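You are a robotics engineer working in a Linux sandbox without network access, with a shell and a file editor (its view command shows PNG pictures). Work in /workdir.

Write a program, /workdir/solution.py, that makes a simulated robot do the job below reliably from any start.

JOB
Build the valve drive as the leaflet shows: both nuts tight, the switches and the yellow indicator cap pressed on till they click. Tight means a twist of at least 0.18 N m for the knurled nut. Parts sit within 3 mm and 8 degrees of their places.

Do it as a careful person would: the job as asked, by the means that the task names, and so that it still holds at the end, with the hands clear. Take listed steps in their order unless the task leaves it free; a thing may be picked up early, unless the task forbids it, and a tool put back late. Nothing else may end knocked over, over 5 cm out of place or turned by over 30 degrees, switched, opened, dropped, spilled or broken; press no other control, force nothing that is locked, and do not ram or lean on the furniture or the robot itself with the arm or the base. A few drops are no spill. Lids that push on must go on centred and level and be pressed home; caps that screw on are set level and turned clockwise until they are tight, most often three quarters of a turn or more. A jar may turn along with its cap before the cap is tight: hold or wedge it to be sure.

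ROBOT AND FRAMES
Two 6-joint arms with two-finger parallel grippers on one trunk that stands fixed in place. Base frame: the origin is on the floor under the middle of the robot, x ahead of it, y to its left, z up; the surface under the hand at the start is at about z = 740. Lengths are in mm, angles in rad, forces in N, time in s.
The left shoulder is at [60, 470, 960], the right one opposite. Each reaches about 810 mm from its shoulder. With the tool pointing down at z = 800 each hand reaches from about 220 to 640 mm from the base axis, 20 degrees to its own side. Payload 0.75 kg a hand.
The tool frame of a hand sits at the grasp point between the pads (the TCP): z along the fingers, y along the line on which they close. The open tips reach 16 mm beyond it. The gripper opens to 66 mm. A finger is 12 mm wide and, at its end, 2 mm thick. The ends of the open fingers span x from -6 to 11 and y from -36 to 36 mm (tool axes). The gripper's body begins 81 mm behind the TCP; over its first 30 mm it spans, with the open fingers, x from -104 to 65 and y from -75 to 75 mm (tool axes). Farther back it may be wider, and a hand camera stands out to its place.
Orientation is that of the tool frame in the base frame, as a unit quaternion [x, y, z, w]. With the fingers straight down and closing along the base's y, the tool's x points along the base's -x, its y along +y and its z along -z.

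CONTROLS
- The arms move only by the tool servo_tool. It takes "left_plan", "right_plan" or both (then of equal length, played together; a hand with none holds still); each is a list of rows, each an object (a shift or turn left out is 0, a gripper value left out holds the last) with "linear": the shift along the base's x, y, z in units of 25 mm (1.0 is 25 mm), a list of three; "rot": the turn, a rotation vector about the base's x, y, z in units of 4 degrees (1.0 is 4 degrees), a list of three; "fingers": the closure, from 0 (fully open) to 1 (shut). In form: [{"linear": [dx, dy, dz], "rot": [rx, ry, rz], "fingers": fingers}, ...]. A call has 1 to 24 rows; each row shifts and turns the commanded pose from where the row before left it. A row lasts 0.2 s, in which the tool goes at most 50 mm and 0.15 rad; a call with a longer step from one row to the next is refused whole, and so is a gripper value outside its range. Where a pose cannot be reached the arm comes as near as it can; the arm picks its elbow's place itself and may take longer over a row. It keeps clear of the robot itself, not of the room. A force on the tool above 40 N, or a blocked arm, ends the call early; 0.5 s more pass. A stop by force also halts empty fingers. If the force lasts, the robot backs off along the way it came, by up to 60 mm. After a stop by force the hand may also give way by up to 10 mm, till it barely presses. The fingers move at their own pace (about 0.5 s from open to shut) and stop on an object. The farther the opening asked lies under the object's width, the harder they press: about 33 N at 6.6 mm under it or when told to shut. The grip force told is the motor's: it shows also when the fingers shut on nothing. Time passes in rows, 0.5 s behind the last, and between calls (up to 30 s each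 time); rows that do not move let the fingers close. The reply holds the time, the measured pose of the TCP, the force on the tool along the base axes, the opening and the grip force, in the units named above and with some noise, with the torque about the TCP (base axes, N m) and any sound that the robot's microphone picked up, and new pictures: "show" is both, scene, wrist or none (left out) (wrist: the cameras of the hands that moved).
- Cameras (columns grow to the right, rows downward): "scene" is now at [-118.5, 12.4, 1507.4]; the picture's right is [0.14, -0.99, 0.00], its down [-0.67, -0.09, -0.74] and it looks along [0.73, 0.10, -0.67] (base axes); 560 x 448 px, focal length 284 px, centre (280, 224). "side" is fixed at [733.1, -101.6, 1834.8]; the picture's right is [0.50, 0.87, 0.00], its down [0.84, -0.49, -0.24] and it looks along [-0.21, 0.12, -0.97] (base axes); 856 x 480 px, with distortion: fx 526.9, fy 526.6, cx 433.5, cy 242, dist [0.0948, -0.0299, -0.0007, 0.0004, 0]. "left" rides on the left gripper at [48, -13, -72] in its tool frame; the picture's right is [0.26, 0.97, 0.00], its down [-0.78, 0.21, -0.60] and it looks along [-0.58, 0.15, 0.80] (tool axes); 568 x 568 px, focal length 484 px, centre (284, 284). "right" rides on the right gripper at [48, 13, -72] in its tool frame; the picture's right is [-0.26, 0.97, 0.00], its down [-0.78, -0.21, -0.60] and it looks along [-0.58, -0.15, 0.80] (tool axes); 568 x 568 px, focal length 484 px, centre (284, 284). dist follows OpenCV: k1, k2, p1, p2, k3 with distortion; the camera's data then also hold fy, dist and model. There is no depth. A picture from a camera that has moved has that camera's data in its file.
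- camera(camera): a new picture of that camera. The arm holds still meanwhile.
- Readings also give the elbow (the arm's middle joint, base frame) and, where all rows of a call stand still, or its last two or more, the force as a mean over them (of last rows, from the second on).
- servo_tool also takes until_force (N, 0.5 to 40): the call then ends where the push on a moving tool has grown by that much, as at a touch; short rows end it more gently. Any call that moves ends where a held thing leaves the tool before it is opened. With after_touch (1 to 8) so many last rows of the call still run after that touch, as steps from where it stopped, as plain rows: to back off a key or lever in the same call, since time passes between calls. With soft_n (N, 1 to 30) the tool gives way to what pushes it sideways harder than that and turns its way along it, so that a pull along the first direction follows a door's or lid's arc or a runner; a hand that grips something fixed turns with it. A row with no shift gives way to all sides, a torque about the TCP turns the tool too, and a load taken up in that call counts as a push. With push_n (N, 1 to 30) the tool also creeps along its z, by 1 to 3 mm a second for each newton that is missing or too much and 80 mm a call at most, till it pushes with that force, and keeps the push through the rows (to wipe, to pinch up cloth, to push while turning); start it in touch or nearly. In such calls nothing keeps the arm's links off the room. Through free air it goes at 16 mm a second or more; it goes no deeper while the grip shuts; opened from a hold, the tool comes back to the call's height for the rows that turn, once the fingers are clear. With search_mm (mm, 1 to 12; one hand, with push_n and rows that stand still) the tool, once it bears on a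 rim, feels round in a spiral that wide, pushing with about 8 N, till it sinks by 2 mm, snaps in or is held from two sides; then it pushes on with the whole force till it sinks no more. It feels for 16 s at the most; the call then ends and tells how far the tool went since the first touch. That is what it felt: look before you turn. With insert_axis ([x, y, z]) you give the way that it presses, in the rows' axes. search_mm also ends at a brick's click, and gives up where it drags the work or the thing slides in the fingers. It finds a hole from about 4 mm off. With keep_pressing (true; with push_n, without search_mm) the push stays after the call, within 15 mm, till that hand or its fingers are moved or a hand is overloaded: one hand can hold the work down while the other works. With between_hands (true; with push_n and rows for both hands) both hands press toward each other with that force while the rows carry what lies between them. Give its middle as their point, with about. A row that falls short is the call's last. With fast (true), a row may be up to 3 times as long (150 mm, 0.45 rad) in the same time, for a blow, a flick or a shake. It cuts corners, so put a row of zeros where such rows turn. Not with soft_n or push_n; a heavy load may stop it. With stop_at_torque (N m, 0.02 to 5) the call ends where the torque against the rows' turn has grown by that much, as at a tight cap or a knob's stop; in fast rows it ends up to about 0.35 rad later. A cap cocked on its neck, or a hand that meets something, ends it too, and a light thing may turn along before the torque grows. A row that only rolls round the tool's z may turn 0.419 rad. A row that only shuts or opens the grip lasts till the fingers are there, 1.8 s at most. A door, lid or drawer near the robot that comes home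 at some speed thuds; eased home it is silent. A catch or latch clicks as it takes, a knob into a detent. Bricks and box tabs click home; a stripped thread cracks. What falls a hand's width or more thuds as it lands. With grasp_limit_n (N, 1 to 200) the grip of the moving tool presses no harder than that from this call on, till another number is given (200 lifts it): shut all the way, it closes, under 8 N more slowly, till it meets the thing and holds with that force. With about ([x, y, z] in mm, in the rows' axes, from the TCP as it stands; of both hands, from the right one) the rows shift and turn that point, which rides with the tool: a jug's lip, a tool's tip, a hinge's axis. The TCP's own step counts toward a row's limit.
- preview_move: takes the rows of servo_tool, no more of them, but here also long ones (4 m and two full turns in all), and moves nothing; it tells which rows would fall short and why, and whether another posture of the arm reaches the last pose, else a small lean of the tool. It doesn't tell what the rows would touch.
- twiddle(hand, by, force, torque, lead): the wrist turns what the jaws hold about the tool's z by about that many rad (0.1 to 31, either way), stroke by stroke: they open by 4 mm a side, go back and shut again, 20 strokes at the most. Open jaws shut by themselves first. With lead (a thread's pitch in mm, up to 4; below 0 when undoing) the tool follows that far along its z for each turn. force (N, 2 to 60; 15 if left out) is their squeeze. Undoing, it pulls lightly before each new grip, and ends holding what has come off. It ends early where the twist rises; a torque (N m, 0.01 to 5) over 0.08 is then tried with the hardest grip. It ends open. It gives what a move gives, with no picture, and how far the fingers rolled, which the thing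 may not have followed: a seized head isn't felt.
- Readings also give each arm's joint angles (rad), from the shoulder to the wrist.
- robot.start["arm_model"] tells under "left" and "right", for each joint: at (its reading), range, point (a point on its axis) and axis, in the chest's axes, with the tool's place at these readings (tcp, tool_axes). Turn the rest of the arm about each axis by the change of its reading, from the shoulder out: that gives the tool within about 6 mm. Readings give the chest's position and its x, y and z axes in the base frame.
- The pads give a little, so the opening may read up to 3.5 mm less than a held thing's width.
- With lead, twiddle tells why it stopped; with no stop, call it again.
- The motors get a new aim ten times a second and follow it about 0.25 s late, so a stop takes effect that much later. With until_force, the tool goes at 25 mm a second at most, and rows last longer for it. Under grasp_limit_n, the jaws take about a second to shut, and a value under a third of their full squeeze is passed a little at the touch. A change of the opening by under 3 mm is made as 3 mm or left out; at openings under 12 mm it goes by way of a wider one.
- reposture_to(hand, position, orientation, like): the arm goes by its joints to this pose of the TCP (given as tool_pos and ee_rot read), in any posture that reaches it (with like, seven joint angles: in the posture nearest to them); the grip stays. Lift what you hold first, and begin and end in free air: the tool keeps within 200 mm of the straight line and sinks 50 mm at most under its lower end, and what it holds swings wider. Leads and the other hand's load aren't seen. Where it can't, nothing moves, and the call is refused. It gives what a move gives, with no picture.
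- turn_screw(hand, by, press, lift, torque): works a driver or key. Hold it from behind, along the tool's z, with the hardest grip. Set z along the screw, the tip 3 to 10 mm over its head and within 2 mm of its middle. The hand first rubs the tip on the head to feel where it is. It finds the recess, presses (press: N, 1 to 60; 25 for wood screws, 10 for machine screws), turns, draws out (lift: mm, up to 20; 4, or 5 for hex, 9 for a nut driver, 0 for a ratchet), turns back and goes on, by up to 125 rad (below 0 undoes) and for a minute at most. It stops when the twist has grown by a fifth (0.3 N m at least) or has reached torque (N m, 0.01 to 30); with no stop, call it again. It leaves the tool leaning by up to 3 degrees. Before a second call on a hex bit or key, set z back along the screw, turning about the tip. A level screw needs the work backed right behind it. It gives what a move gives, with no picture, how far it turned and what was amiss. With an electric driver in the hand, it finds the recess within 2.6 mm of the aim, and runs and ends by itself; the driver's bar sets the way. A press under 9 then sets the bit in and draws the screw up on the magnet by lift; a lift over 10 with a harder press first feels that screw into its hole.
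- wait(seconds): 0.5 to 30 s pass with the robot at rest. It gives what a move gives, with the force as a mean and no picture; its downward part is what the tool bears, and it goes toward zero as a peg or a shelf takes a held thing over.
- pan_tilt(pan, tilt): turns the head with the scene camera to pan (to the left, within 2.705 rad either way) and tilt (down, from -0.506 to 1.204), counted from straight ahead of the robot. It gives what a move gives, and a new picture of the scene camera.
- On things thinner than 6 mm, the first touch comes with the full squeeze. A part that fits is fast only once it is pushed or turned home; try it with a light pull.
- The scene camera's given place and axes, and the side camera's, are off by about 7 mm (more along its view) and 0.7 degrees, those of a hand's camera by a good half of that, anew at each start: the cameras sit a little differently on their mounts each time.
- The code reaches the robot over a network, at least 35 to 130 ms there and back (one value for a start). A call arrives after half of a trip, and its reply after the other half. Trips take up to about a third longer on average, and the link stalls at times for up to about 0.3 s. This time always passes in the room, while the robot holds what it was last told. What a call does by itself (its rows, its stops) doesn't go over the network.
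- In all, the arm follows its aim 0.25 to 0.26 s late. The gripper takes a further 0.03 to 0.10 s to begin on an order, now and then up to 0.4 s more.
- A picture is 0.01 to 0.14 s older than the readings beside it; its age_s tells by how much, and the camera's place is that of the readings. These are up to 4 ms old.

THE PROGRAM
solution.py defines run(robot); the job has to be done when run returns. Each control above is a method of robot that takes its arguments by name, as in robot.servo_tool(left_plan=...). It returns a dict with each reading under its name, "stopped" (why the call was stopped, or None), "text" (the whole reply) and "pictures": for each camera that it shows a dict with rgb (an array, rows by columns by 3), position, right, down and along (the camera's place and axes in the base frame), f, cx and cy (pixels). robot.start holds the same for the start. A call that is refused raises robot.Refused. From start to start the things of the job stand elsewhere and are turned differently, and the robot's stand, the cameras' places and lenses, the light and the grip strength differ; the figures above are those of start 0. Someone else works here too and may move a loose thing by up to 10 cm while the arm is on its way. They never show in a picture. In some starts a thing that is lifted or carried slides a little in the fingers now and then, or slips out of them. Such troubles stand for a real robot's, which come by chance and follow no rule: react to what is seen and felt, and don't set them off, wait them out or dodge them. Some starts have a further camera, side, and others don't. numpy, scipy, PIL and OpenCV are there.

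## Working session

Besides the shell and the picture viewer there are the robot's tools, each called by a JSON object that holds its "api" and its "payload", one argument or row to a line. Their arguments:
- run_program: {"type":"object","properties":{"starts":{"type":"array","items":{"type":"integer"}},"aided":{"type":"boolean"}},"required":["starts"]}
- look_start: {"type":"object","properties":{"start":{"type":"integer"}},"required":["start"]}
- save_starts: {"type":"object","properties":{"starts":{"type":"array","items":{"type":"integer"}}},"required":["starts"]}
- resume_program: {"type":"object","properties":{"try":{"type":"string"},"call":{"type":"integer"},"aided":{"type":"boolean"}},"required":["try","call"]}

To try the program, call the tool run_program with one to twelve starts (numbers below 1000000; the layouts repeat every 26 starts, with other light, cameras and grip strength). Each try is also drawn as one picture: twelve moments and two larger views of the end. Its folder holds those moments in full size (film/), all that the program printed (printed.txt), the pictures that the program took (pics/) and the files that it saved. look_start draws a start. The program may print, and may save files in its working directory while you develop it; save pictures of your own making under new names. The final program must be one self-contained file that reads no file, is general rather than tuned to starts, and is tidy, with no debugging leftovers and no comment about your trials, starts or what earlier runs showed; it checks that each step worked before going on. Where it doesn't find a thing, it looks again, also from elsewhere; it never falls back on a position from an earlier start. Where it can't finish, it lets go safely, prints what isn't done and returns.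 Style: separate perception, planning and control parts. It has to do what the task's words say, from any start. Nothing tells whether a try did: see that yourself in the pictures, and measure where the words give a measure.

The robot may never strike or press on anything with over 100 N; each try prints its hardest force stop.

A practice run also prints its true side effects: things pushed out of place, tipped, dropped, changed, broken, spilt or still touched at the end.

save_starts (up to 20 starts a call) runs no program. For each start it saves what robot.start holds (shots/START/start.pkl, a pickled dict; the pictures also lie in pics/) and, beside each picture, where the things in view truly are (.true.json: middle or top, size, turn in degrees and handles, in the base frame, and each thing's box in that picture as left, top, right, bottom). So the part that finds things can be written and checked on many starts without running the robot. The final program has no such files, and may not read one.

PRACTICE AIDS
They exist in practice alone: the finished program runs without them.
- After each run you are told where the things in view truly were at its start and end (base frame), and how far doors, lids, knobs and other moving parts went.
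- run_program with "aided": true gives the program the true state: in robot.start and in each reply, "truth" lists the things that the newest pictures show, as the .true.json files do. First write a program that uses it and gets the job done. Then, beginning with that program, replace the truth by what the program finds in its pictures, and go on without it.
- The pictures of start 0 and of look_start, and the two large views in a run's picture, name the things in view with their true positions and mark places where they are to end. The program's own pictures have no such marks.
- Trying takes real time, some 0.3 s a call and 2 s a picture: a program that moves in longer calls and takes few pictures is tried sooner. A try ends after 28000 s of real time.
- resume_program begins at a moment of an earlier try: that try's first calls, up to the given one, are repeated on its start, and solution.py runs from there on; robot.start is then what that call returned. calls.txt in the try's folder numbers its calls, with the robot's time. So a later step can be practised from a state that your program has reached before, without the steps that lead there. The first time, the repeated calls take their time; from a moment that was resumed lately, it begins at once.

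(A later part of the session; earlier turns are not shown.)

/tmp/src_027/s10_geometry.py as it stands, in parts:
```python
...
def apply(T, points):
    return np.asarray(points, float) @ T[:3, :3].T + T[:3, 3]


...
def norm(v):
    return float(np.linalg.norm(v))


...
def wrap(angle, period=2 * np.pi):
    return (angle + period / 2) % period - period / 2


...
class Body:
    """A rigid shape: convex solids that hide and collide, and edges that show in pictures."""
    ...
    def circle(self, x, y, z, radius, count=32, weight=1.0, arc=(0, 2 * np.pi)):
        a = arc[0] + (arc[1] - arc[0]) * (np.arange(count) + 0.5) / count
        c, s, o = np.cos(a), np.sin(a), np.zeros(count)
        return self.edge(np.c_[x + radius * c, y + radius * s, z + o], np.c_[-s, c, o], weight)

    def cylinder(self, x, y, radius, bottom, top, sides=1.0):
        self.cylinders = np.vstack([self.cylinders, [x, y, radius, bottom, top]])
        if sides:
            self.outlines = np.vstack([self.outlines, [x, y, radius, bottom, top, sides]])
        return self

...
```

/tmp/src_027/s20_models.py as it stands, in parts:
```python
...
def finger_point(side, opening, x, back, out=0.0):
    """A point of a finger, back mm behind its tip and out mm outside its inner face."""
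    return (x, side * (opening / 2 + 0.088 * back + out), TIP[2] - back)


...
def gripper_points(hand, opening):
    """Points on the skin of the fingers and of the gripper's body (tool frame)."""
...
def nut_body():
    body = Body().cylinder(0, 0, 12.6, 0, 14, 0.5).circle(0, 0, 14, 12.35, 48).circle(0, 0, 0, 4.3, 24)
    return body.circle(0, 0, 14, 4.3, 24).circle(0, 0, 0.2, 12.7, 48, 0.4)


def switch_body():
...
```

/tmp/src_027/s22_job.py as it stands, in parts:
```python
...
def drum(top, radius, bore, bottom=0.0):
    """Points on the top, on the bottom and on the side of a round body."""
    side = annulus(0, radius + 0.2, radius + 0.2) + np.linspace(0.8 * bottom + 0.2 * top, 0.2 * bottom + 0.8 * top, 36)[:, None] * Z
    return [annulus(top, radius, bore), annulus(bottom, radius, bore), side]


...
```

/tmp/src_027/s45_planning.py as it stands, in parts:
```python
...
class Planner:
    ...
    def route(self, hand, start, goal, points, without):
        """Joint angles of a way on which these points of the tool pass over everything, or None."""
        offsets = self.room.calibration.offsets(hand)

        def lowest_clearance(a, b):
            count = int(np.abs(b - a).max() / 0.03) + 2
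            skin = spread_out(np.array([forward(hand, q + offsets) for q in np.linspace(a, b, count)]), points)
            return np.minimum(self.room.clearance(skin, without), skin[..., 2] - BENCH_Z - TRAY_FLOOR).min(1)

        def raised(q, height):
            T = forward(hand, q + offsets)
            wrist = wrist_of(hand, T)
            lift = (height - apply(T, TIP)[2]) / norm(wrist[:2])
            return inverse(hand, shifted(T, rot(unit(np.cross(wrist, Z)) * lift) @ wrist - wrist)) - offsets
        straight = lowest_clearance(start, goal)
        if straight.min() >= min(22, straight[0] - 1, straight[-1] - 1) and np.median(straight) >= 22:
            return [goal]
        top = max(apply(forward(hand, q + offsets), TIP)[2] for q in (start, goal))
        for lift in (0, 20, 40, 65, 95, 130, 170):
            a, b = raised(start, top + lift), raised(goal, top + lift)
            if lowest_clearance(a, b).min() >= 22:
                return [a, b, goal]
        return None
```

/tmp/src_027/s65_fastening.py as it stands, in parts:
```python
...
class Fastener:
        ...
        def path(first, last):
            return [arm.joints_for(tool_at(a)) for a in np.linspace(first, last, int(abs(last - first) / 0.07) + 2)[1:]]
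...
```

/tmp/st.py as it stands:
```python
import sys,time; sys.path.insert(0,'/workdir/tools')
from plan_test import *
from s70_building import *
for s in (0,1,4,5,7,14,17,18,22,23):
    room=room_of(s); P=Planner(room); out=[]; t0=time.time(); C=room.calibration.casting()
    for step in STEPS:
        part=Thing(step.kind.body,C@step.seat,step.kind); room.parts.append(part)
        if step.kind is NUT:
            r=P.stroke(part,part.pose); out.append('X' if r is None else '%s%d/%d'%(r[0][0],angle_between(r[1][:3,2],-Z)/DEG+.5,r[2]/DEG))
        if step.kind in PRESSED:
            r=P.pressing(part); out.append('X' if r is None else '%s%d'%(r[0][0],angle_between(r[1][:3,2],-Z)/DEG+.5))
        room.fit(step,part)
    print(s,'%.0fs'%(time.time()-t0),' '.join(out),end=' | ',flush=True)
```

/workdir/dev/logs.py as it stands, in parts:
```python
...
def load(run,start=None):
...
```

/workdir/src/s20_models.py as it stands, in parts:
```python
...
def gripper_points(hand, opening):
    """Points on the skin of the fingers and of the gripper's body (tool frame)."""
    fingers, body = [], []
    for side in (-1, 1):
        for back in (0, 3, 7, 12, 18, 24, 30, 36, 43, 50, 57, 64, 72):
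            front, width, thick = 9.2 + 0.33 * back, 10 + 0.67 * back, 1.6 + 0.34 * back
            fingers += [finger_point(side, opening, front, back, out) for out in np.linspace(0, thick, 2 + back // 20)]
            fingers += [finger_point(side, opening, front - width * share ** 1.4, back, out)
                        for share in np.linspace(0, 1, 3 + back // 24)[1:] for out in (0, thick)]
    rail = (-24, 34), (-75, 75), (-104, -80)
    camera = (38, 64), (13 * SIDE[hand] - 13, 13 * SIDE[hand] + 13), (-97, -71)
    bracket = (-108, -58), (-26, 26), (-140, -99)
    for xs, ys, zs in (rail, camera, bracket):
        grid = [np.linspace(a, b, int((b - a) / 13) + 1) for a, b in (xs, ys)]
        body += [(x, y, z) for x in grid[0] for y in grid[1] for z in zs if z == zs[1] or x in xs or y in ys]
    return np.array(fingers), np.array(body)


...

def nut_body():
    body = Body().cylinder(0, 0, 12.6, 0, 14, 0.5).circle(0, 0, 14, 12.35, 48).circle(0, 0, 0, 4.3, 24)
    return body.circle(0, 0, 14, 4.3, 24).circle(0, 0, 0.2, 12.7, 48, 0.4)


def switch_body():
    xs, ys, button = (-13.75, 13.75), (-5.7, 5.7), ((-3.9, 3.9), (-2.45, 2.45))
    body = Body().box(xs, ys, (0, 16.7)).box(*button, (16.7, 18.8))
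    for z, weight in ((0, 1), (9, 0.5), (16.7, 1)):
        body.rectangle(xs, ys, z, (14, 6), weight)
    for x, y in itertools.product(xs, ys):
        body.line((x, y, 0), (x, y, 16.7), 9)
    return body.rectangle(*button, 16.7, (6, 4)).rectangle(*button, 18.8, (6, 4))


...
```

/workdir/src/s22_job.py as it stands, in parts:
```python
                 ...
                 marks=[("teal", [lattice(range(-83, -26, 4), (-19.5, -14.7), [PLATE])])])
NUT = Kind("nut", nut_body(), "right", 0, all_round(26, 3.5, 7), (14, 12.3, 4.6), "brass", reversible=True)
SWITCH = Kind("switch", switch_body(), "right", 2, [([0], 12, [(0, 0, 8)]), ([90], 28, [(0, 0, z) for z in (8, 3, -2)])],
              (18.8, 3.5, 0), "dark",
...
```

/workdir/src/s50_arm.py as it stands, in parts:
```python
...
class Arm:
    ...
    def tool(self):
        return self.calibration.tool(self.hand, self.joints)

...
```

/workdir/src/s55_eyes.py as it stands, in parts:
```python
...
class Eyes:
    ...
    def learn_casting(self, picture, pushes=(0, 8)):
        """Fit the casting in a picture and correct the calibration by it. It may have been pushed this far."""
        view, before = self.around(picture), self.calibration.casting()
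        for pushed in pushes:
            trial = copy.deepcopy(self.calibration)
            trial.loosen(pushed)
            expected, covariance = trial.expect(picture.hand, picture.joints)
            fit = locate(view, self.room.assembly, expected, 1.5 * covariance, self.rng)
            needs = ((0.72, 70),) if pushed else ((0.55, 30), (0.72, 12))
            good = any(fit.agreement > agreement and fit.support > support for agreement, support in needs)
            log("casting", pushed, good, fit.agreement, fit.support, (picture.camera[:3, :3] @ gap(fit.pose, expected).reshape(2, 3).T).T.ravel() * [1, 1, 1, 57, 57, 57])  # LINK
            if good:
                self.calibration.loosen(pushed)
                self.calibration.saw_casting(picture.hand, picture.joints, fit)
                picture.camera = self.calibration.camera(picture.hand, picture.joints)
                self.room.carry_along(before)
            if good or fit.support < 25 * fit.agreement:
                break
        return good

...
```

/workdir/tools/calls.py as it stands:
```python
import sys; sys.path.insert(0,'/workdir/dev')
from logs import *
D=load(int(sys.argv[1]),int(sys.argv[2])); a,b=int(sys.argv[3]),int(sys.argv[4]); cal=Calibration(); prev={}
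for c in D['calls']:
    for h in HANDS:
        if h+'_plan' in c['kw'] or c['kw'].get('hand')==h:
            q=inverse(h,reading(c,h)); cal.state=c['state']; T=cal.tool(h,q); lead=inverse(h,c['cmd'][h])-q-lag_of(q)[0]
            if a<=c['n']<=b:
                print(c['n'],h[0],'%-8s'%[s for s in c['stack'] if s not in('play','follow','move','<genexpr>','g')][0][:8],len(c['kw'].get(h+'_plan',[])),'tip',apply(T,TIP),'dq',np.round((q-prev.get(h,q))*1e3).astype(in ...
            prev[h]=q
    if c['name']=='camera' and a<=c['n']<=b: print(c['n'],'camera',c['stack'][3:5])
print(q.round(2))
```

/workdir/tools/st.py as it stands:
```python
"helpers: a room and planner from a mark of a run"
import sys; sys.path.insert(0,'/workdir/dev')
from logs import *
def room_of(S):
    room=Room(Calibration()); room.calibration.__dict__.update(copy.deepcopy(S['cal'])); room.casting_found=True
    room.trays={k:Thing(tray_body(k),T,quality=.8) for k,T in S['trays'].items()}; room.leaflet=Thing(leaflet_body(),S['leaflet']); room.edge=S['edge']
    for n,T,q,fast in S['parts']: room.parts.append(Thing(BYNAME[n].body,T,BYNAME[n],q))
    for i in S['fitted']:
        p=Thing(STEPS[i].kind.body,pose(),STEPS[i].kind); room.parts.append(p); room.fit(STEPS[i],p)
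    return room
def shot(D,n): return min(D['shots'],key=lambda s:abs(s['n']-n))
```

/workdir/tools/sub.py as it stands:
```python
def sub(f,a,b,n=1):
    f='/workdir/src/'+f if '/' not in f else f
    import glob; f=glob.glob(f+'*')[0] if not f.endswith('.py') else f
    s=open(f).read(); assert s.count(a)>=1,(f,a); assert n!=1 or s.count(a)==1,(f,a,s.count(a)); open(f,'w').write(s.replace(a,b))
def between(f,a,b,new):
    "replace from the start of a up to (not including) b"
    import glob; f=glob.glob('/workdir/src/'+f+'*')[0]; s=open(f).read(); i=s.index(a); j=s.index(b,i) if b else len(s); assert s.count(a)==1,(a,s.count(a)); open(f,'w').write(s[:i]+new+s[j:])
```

```bash
cd /workdir && cp -r src /tmp/src_pre28 && cat tools/sub.py && python3 - <<'E'
import sys; sys.path.insert(0,'tools')
from sub import *
between('s20','def nut_body():','def switch_body():','''def nut_body():
    body = Body().cylinder(0, 0, 7.75, 0, 4.1, 0.5).cylinder(0, 0, 12.55, 4.1, 14, 0.5)
    body.circle(0, 0, 0.1, 7.75, 32, 0.6).circle(0, 0, 4.4, 12.55, 48, 0.6).circle(0, 0, 14, 12.35, 48)
    return body.circle(0, 0, 0, 4.3, 24).circle(0, 0, 14, 4.3, 24)


''')
sub('s22','''(14, 12.3, 4.6), "brass", reversible=True)''','''(14, 12.3, 4.6), "brass",
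           marks=[("brass", drum(14, 12.3, 4.6, 4.1))])''')
sub('s20','''            fingers += [finger_point(side, opening, front, back, out) for out in np.linspace(0, thick, 2 + back // 20)]
            fingers += [finger_point(side, opening, front - width * share ** 1.4, back, out)
                        for share in np.linspace(0, 1, 3 + back // 24)[1:] for out in (0, thick)]
''','''            xs, outs = np.linspace(front - width, front, 3 + back // 13), np.linspace(0, thick, 2 + back // 18)
            fingers += [finger_point(side, opening, x, back, out) for x in xs for out in outs
                        if x in xs[[0, -1]] or out == thick or back < 13]
''')
sub('s55','needs = ((0.72, 70),) if pushed','needs = ((0.72, 70), (0.6, 250)) if pushed')
sub('s45','for lift in (0, 20, 40, 65, 95, 130, 170):','for lift in (0, 20, 40, 65, 95, 130, 170, 220, 280):')
E
grep -n "class Picture" -A12 src/s30_tracking.py | head -30; python3 -c "
import sys; sys.path.insert(0,'src')
from s45_planning import *
print(len(gripper_points('left',20)[0]),NUT.centre,[l[2].round(2) for l in NUT.lies])"; grep -h "casting \(4\|8\|18\) " runs/02[67]*/notes.txt | awk '$7>200{print $5,$6,$7}' | sort -k2 -n | awk '{printf "%s/%d ",$2,$3} NR>45{exit}'
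```

```text
def sub(f,a,b,n=1):
    f='/workdir/src/'+f if '/' not in f else f
    import glob; f=glob.glob(f+'*')[0] if not f.endswith('.py') else f
    s=open(f).read(); assert s.count(a)>=1,(f,a); assert n!=1 or s.count(a)==1,(f,a,s.count(a)); open(f,'w').write(s.replace(a,b))
def between(f,a,b,new):
    "replace from the start of a up to (not including) b"
    import glob; f=glob.glob('/workdir/src/'+f+'*')[0]; s=open(f).read(); i=s.index(a); j=s.index(b,i) if b else len(s); assert s.count(a)==1,(a,s.count(a)); open(f,'w').write(s[:i]+new+s[j:])
13:class Picture:
14-    """One camera picture with its lens, its colour slopes and what is known to be in front."""
15-
16-    def __init__(self, shot):
17-        self.rgb = np.asarray(shot["rgb"])
18-        self.height, self.width = self.rgb.shape[:2]
19-        self.focal = float(shot["f"])
20-        self.centre = np.array([shot["cx"], shot["cy"]], float) - 0.5
21-        axes = np.array([shot["right"], shot["down"], shot["along"]], float).T
22-        self.reading = pose(shot["position"], Rotation.from_matrix(axes).as_matrix())
23-        self.camera = self.reading       # best belief of the camera's pose in the room
24-        self.hand = self.joints = self.grey = None      # of a hand's camera
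25-        self.blockers = []               # (body, pose in the camera's frame, margin)
264 [0.         0.         8.09527048] [array([0., 0., 1., 0.]), array([-1.  ,  0.  ,  0.  , 12.55]), array([ 0.,  0., -1., 14.])]
0.40/203 0.40/204 0.41/210 0.41/214 0.43/221 0.43/221 0.44/226 0.44/227 0.44/228 0.44/229 0.45/233 0.45/235 0.46/236 0.46/237 0.46/239 0.46/239 0.46/243 0.47/245 0.48/245 0.48/245 0.49/252 0.49/253 0.49/255 0.49/255 0.50/256 0.50/257 0.50/258 0.51/260 0.62/465 0.63/466 0.63/475 0.63/475 0.64/502 0.64/503 0.65/390 0.65/390 0.66/394 0.66/394 0.66/475 0.66/475 0.66/521 0.66/521 0.67/451 0.67/451 0.67/475 0.67/475 
```

```bash
cd /workdir && grep "casting \(4\|8\|18\) " runs/02[67]*/notes.txt | awk '$7>200 && $6<0.6{print $1}' | cut -d: -f1 | uniq -c; grep "casting \(4\|8\|18\) " runs/02[67]*/notes.txt | awk '$7>200 && $6<0.6' | head -6; awk '/== nut/{f=1} /== switch/{f=0} f' runs/027_start96/notes.txt | grep "==\|stroke\|roll\|slid\|turned\|SETBACK" | cut -c1-130 | awk '{c[$3]++; if($3!="turned"|| c[$3]%6==0) print}' | head -90
```

```text
     28 runs/026_start63/notes.txt
runs/026_start63/notes.txt:282 407s casting 4 False 0.40 203.99 [ 1.8 -2.4  0.6  0.4  0.1  0.3]
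runs/026_start63/notes.txt:282 407s casting 18 False 0.40 204.65 [ 1.8 -2.4  0.6  0.4  0.1  0.3]
runs/026_start63/notes.txt:284 410s casting 4 False 0.46 237.20 [ 1.3 -1.9  0.3  0.5  0.5  0.3]
runs/026_start63/notes.txt:284 410s casting 18 False 0.46 239.89 [ 1.3 -1.9  0.3  0.6  0.6  0.3]
runs/026_start63/notes.txt:290 418s casting 4 False 0.41 214.32 [ 2.3 -2.1 -0.6  0.8  0.1  0.2]
runs/026_start63/notes.txt:290 418s casting 18 False 0.41 210.62 [ 2.1 -2.2 -0.   0.7  0.2  0.3]
221 318s == nut
241 344s stroke right 129.00 28.00 48.00
245 356s roll 7.20 2.50 19.00
264 396s roll 4.67 2.50 19.00
282 435s roll 1.45 2.50 19.00
291 457s slid off 5 
296 462s roll 0.00 2.50 16.72
300 469s slid off 0 
305 474s roll 0.00 2.50 14.71
326 503s == nut
338 521s SETBACK the fingers did not get round the nut
379 583s stroke left 12.00 56.00 56.00
381 586s roll 7.20 2.50 11.00
399 630s roll 6.51 2.50 11.00
417 673s roll 5.68 2.50 11.00
435 716s roll 4.96 2.50 11.00
453 760s roll 4.07 2.50 11.00
471 804s roll 3.01 2.50 11.00
489 847s roll 2.20 2.50 11.00
507 890s roll 1.60 2.50 11.00
525 934s roll 0.86 2.50 11.00
541 970s roll 0.00 2.50 11.00
553 993s roll 0.04 2.50 11.00
583 1037s turned 12.00 0.06 -0.01 [-9.   1.8  1.2] [-0.2 -0.5 -0.4 -0.3  0.1  0.2] 
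632 1105s turned 12.00 0.00 0.18 [-14.8   5.9   2.6] [ 0.  -0.9  0.9 -0.3  0.1  0. ] 
682 1174s turned 12.00 0.00 -0.08 [-11.2   3.9   0.9] [ 0.2 -1.3  1.2  0.1 -0.   0.2] 
731 1242s turned 12.00 0.00 -0.03 [1.2 0.2 2.6] [ 0.2 -0.5  1.5 -0.3 -0.1 -0.1] 
784 1313s turned 12.00 0.00 -0.02 [-10.4   3.5   2.5] [ 0.1 -1.8 -0.5  0.   0.1  0.5] 
832 1380s turned 12.00 0.04 0.11 [-9.6  2.8  1.6] [ 0.1 -1.2 -0.4 -0.2 -0.   0.3] 
884 1452s turned 12.00 0.00 0.11 [-11.7   4.4   3.1] [ 0.5 -1.1 -0.1 -0.   0.2  0.1] 
934 1521s turned 12.00 0.04 0.16 [-13.4   5.3   1.7] [ 0.1 -0.6 -1.7  0.1  0.3  0. ] 
```

```bash
cd /workdir && cat tools/nutyaw.py | head -30; python3 - <<'E'
import sys; sys.path.insert(0,'/workdir/tools')
from st import *
D=load(27,96); out=[]
for sh in D['shots']:
    if 500<sh['n']<1000 and sh['truth']:
        c=[x for x in sh['truth'] if 'casting' in x['name']]; n=[x for x in sh['truth'] if 'nut' in x['name'] and x['centre'][2]>820]
        tip=apply(sh['cal'].tool(sh['h'],sh['joints']),TIP)
        if c and n:
            t=min(n,key=lambda x:norm(np.array(x['centre'])-tip)); out.append('%d:%d/%d(%d)'%(sh['n'],wrap(t['yaw']-c[0]['yaw'],360),t['centre'][2],c[0]['yaw']))
print(' '.join(out))
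E
awk '$1>=553 && $1<=975' runs/027_start96/notes.txt | grep "turned\|snug" | cut -c1-150 | awk 'NR<=12 || NR>40'; python3 tools/calls.py 27 96 700 716 | cut -c1-200
```

```text
"nutyaw.py RUN [starts]: true yaw of the nut (relative to the casting) after each of the last strokes"
import sys; sys.path.insert(0,'/workdir/dev')
from logs import *
import re
run=int(sys.argv[1])
for D in ([load(run,int(s)) for s in sys.argv[2:]] or load(run)):
    notes=D['notes']; idx=[i for i,l in enumerate(notes) if ' stroke ' in l]
    for i in idx:
        j=next((k for k in range(i+1,len(notes)) if ' == ' in notes[k] or 'SETBACK' in notes[k]),len(notes)-1)
        a,b=int(notes[i].split()[0]),int(notes[j].split()[0])
        cal=next(s for s in D['shots'] if s['n']>=a)
        post=min((apply(cal['cal'].casting(),[x,0,90]) for x in POST_X),key=lambda p:min([norm(T[:2,3]-p[:2]) for n,T in cal['parts'] if n=='nut']))
        def yaw(c):
            tr=c['r'].get('truth') or []; nuts=[t for t in tr if t['name']=='knurled nut' and norm(np.array(t['centre'][:2])-post[:2])<40]; ca=[t for t in tr if t['name'] in('valve drive casting','top plate')]
            return (nuts[0]['yaw']-(ca[0]['yaw'] if ca else 0),nuts[0]['centre'][2]) if nuts else None
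        ys=[(c['n'],yaw(c)) for c in D['calls'] if c['name']=='camera' and c['n']>=a]; ys=[(n,y) for n,y in ys if y]
        out=[]
        for k in range(i,j):
            w=notes[k].split(); n=int(w[0])
            if w[2] in('turned','roll') and not (w[2]=='turned' and float(w[3])>290):
                pre=[y for m,y in ys if m<=n]; post_=[y for m,y in ys if m>n]
                d='%+.0f'%-wrap(post_[0][0]-pre[-1][0],360) if pre and post_ else '?'
                sn=notes[k+1].split() if 'snug' in notes[k+1] else None
                out.append('R%.1f>%s'%(float(w[3]),d) if w[2]=='roll' else '%.0f%s(%s)>%s'%(float(w[3]),'!' if sn else '',sn[3] if sn else w[5],d))
        print(D['start'],' '.join(notes[i].split()[3:]),'|',' '.join(out[-11:]))
507:-180/829(9) 525:-77/829(9) 541:99/828(9) 553:97/828(9) 555:97/828(9) 563:89/828(9) 571:88/828(9) 579:88/828(9) 587:88/828(9) 595:88/828(9) 603:88/828(9) 611:88/828(9) 619:88/828(9) 628:88/828(9) 636:88/828(9) 644:88/828(9) 654:88/828(9) 662:88/828(9) 670:88/828(9) 678:88/828(9) 686:88/828(9) 694:88/828(9) 702:87/828(9) 710:87/828(9) 718:88/828(9) 726:88/828(9) 735:88/828(9) 744:88/828(9) 752:88/828(9) 762:88/828(9) 772:88/828(9) 780:87/828(9) 788:87/828(9) 796:87/828(9) 804:87/828(9) 812:87/828(9) 820:88/828(9) 828:88/828(9) 836:88/828(9) 844:88/828(9) 854:88/828(9) 862:88/828(9) 872:88/828(9) 880:87/828(9) 888:88/828(9) 896:87/828(9) 904:87/828(9) 912:87/828(9) 920:87/828(9) 928:87/828(9) 938:87/828(9) 948:87/828(9) 957:87/828(9) 965:87/828(9) 975:87/828(9) 981:87/828(9) 983:87/828(9) 990:53/828(9) 995:53/828(9)
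559 1001s turned 12.00 0.00 -0.07 [-14.8   6.3   5. ] [-0.4 -0.  -0.8 -0.1  0.2 -0.1] 
567 1013s turned 12.00 0.00 0.21 [-13.6   5.2   3.5] [-0.2 -0.7 -0.5 -0.   0.3  0.4] 
575 1025s turned 12.00 0.00 -0.00 [-11.7   4.    2.6] [ 0.  -0.8  0.3 -0.1  0.1  0.4] 
583 1037s turned 12.00 0.06 -0.01 [-9.   1.8  1.2] [-0.2 -0.5 -0.4 -0.3  0.1  0.2] 
591 1047s turned 12.00 0.00 0.03 [ 3.8 -3.3  2. ] [ 0.1 -1.2  0.2 -0.3  0.   0.1] 
599 1058s turned 12.00 0.00 -0.02 [-11.1   4.5   2.4] [-0.  -0.6 -0.  -0.5  0.1  0.2] 
607 1069s turned 12.00 0.00 -0.01 [-12.6   5.5   3.8] [ 0.1 -0.8  0.6 -0.1  0.1  0.1] 
615 1081s turned 12.00 0.00 0.15 [-13.7   5.1   2.8] [ 0.1 -0.9  1.2 -0.1  0.2  0.3] 
624 1093s turned 12.00 0.00 0.04 [-11.1   3.7   3.6] [-0.1 -0.9 -0.5 -0.2 -0.   0.4] 
632 1105s turned 12.00 0.00 0.18 [-14.8   5.9   2.6] [ 0.  -0.9  0.9 -0.3  0.1  0. ] 
640 1116s turned 12.00 0.00 0.05 [-11.9   4.    2.9] [ 0.1 -1.   1.  -0.1  0.1  0.3] 
650 1129s turned 12.00 0.08 -0.02 [-12.9   5.2   3.5] [ 0.5 -0.8  1.1 -0.3  0.1  0.1] 
892 1463s turned 12.00 0.02 -0.04 [-13.    4.6   3. ] [ 0.1 -1.3 -0.2 -0.   0.2  0.3] 
900 1475s turned 12.00 0.00 0.17 [-11.9   3.5   2.3] [-0.4 -0.8 -0.7 -0.1  0.1  0.1] 
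908 1486s turned 12.00 0.04 0.01 [-4.2  0.4  2.2] [-0.1 -1.1  0.2 -0.4 -0.   0.1] 
916 1497s turned 12.00 0.00 0.03 [-10.    3.3   2.5] [-0.  -1.3  1.1 -0.2 -0.2  0.4] 
924 1508s turned 12.00 0.03 0.05 [-11.5   4.2   3. ] [ 0.3 -1.6  1.  -0.1  0.1  0.2] 
934 1521s turned 12.00 0.04 0.16 [-13.4   5.3   1.7] [ 0.1 -0.6 -1.7  0.1  0.3  0. ] 
944 1533s turned 12.00 0.00 0.09 [-14.8   7.5   4.8] [-0.  -0.4  0.2 -0.1  0.2  0. ] 
953 1546s turned 12.00 0.00 -0.05 [-12.3   4.9   2.8] [-0.1 -0.5 -0.3 -0.1  0.3  0.1] 
961 1557s turned 12.00 0.06 0.01 [-11.6   3.2   2.7] [ 0.1 -0.8  1.8 -0.3 -0.1  0. ] 
969 1568s turned 12.00 0.00 0.12 [-13.6   5.1   2.9] [ 0.7 -1.5  1.  -0.2  0.2  0.2] 
700 l screw    6 tip [660.1  46.7 866.8] dq [ -18 -177  231   67  -21  -87] lead [ -2 -13   0   8  -8  -7] F [17 -8 -4] 34.0  
701 l travel   7 tip [650.2  52.  860.7] dq [  61 -119  254  -62 -284  157] lead [ 0 26 -9  4 -2 -4] F [-1  1  2] 34.0  
702 camera ['gauge', 'look_at']
703 l surround 3 tip [661.9  39.2 852.3] dq [  10   86 -142 -126   32  134] lead [ -2  27 -20  11   5  -9] F [-12   5   2] 34.0  
704 l surround 4 tip [670.8  30.8 830.5] dq [   2  102 -128  -31   23   37] lead [  2  24 -12   2  -3  -1] F [-12   6   4] 34.0  
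705 l grip     1 tip [670.7  30.4 830.5] dq [ 0  1 -2  4  2 -4] lead [  2  23 -10  -2  -5   3] F [-11   6   4] 24.4  
706 l screw    4 tip [669.9  29.6 830.6] dq [ -53  102 -208  134  246 -222] lead [ -5  24  -9  17   0 -21] F [-13   6   4] 23.1  
707 l grip     1 tip [670.1  29.5 830.8] dq [ 0 -1  2  2 -2 -3] lead [ -5  24 -11  15   2 -18] F [-11   4   1] 34.3  
708 l screw    6 tip [660.4  46.6 868. ] dq [ -17 -174  222   55  -20  -74] lead [ -3 -14   2  15  -7 -15] F [17 -8 -5] 34.3  
709 l travel   6 tip [649.7  51.4 855.7] dq [  58 -106  252  -32 -277  123] lead [-1 18 -5 -4 -5  7] F [1 0 1] 34.3  
710 camera ['gauge', 'look_at']
711 l surround 3 tip [662.6  40.  852.3] dq [   6   77 -136 -107   29  119] lead [  1  26 -23 -11   6  12] F [-10   5   3] 34.3  
712 l surround 4 tip [670.7  31.7 830.6] dq [   6   95 -115  -45   11   49] lead [  1  30 -28 -10  10  12] F [-12   5   4] 34.3  
713 l grip     1 tip [669.9  31.1 830. ] dq [ 2 -1  2 -5 -1  8] lead [ -1  30 -30  -5  12   4] F [-11   6   4] 24.4  
714 l screw    4 tip [669.6  29.8 830.1] dq [ -57  110 -224  142  263 -233] lead [ -4  26 -19   5   4  -9] F [-14   8   4] 23.1  
715 l grip     1 tip [669.6  29.8 830.2] dq [-1  2 -3  3  4 -4] lead [ -3  24 -16   2   1  -5] F [-10   4   1] 34.0  
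716 l screw    6 tip [659.7  46.9 867.7] dq [ -19 -174  223   66  -16  -88] lead [ -2 -14   0   3  -9   0] F [18 -7 -5] 34.0  
[-0.  -0.4  2.1 -0.   1.4 -0. ]
```

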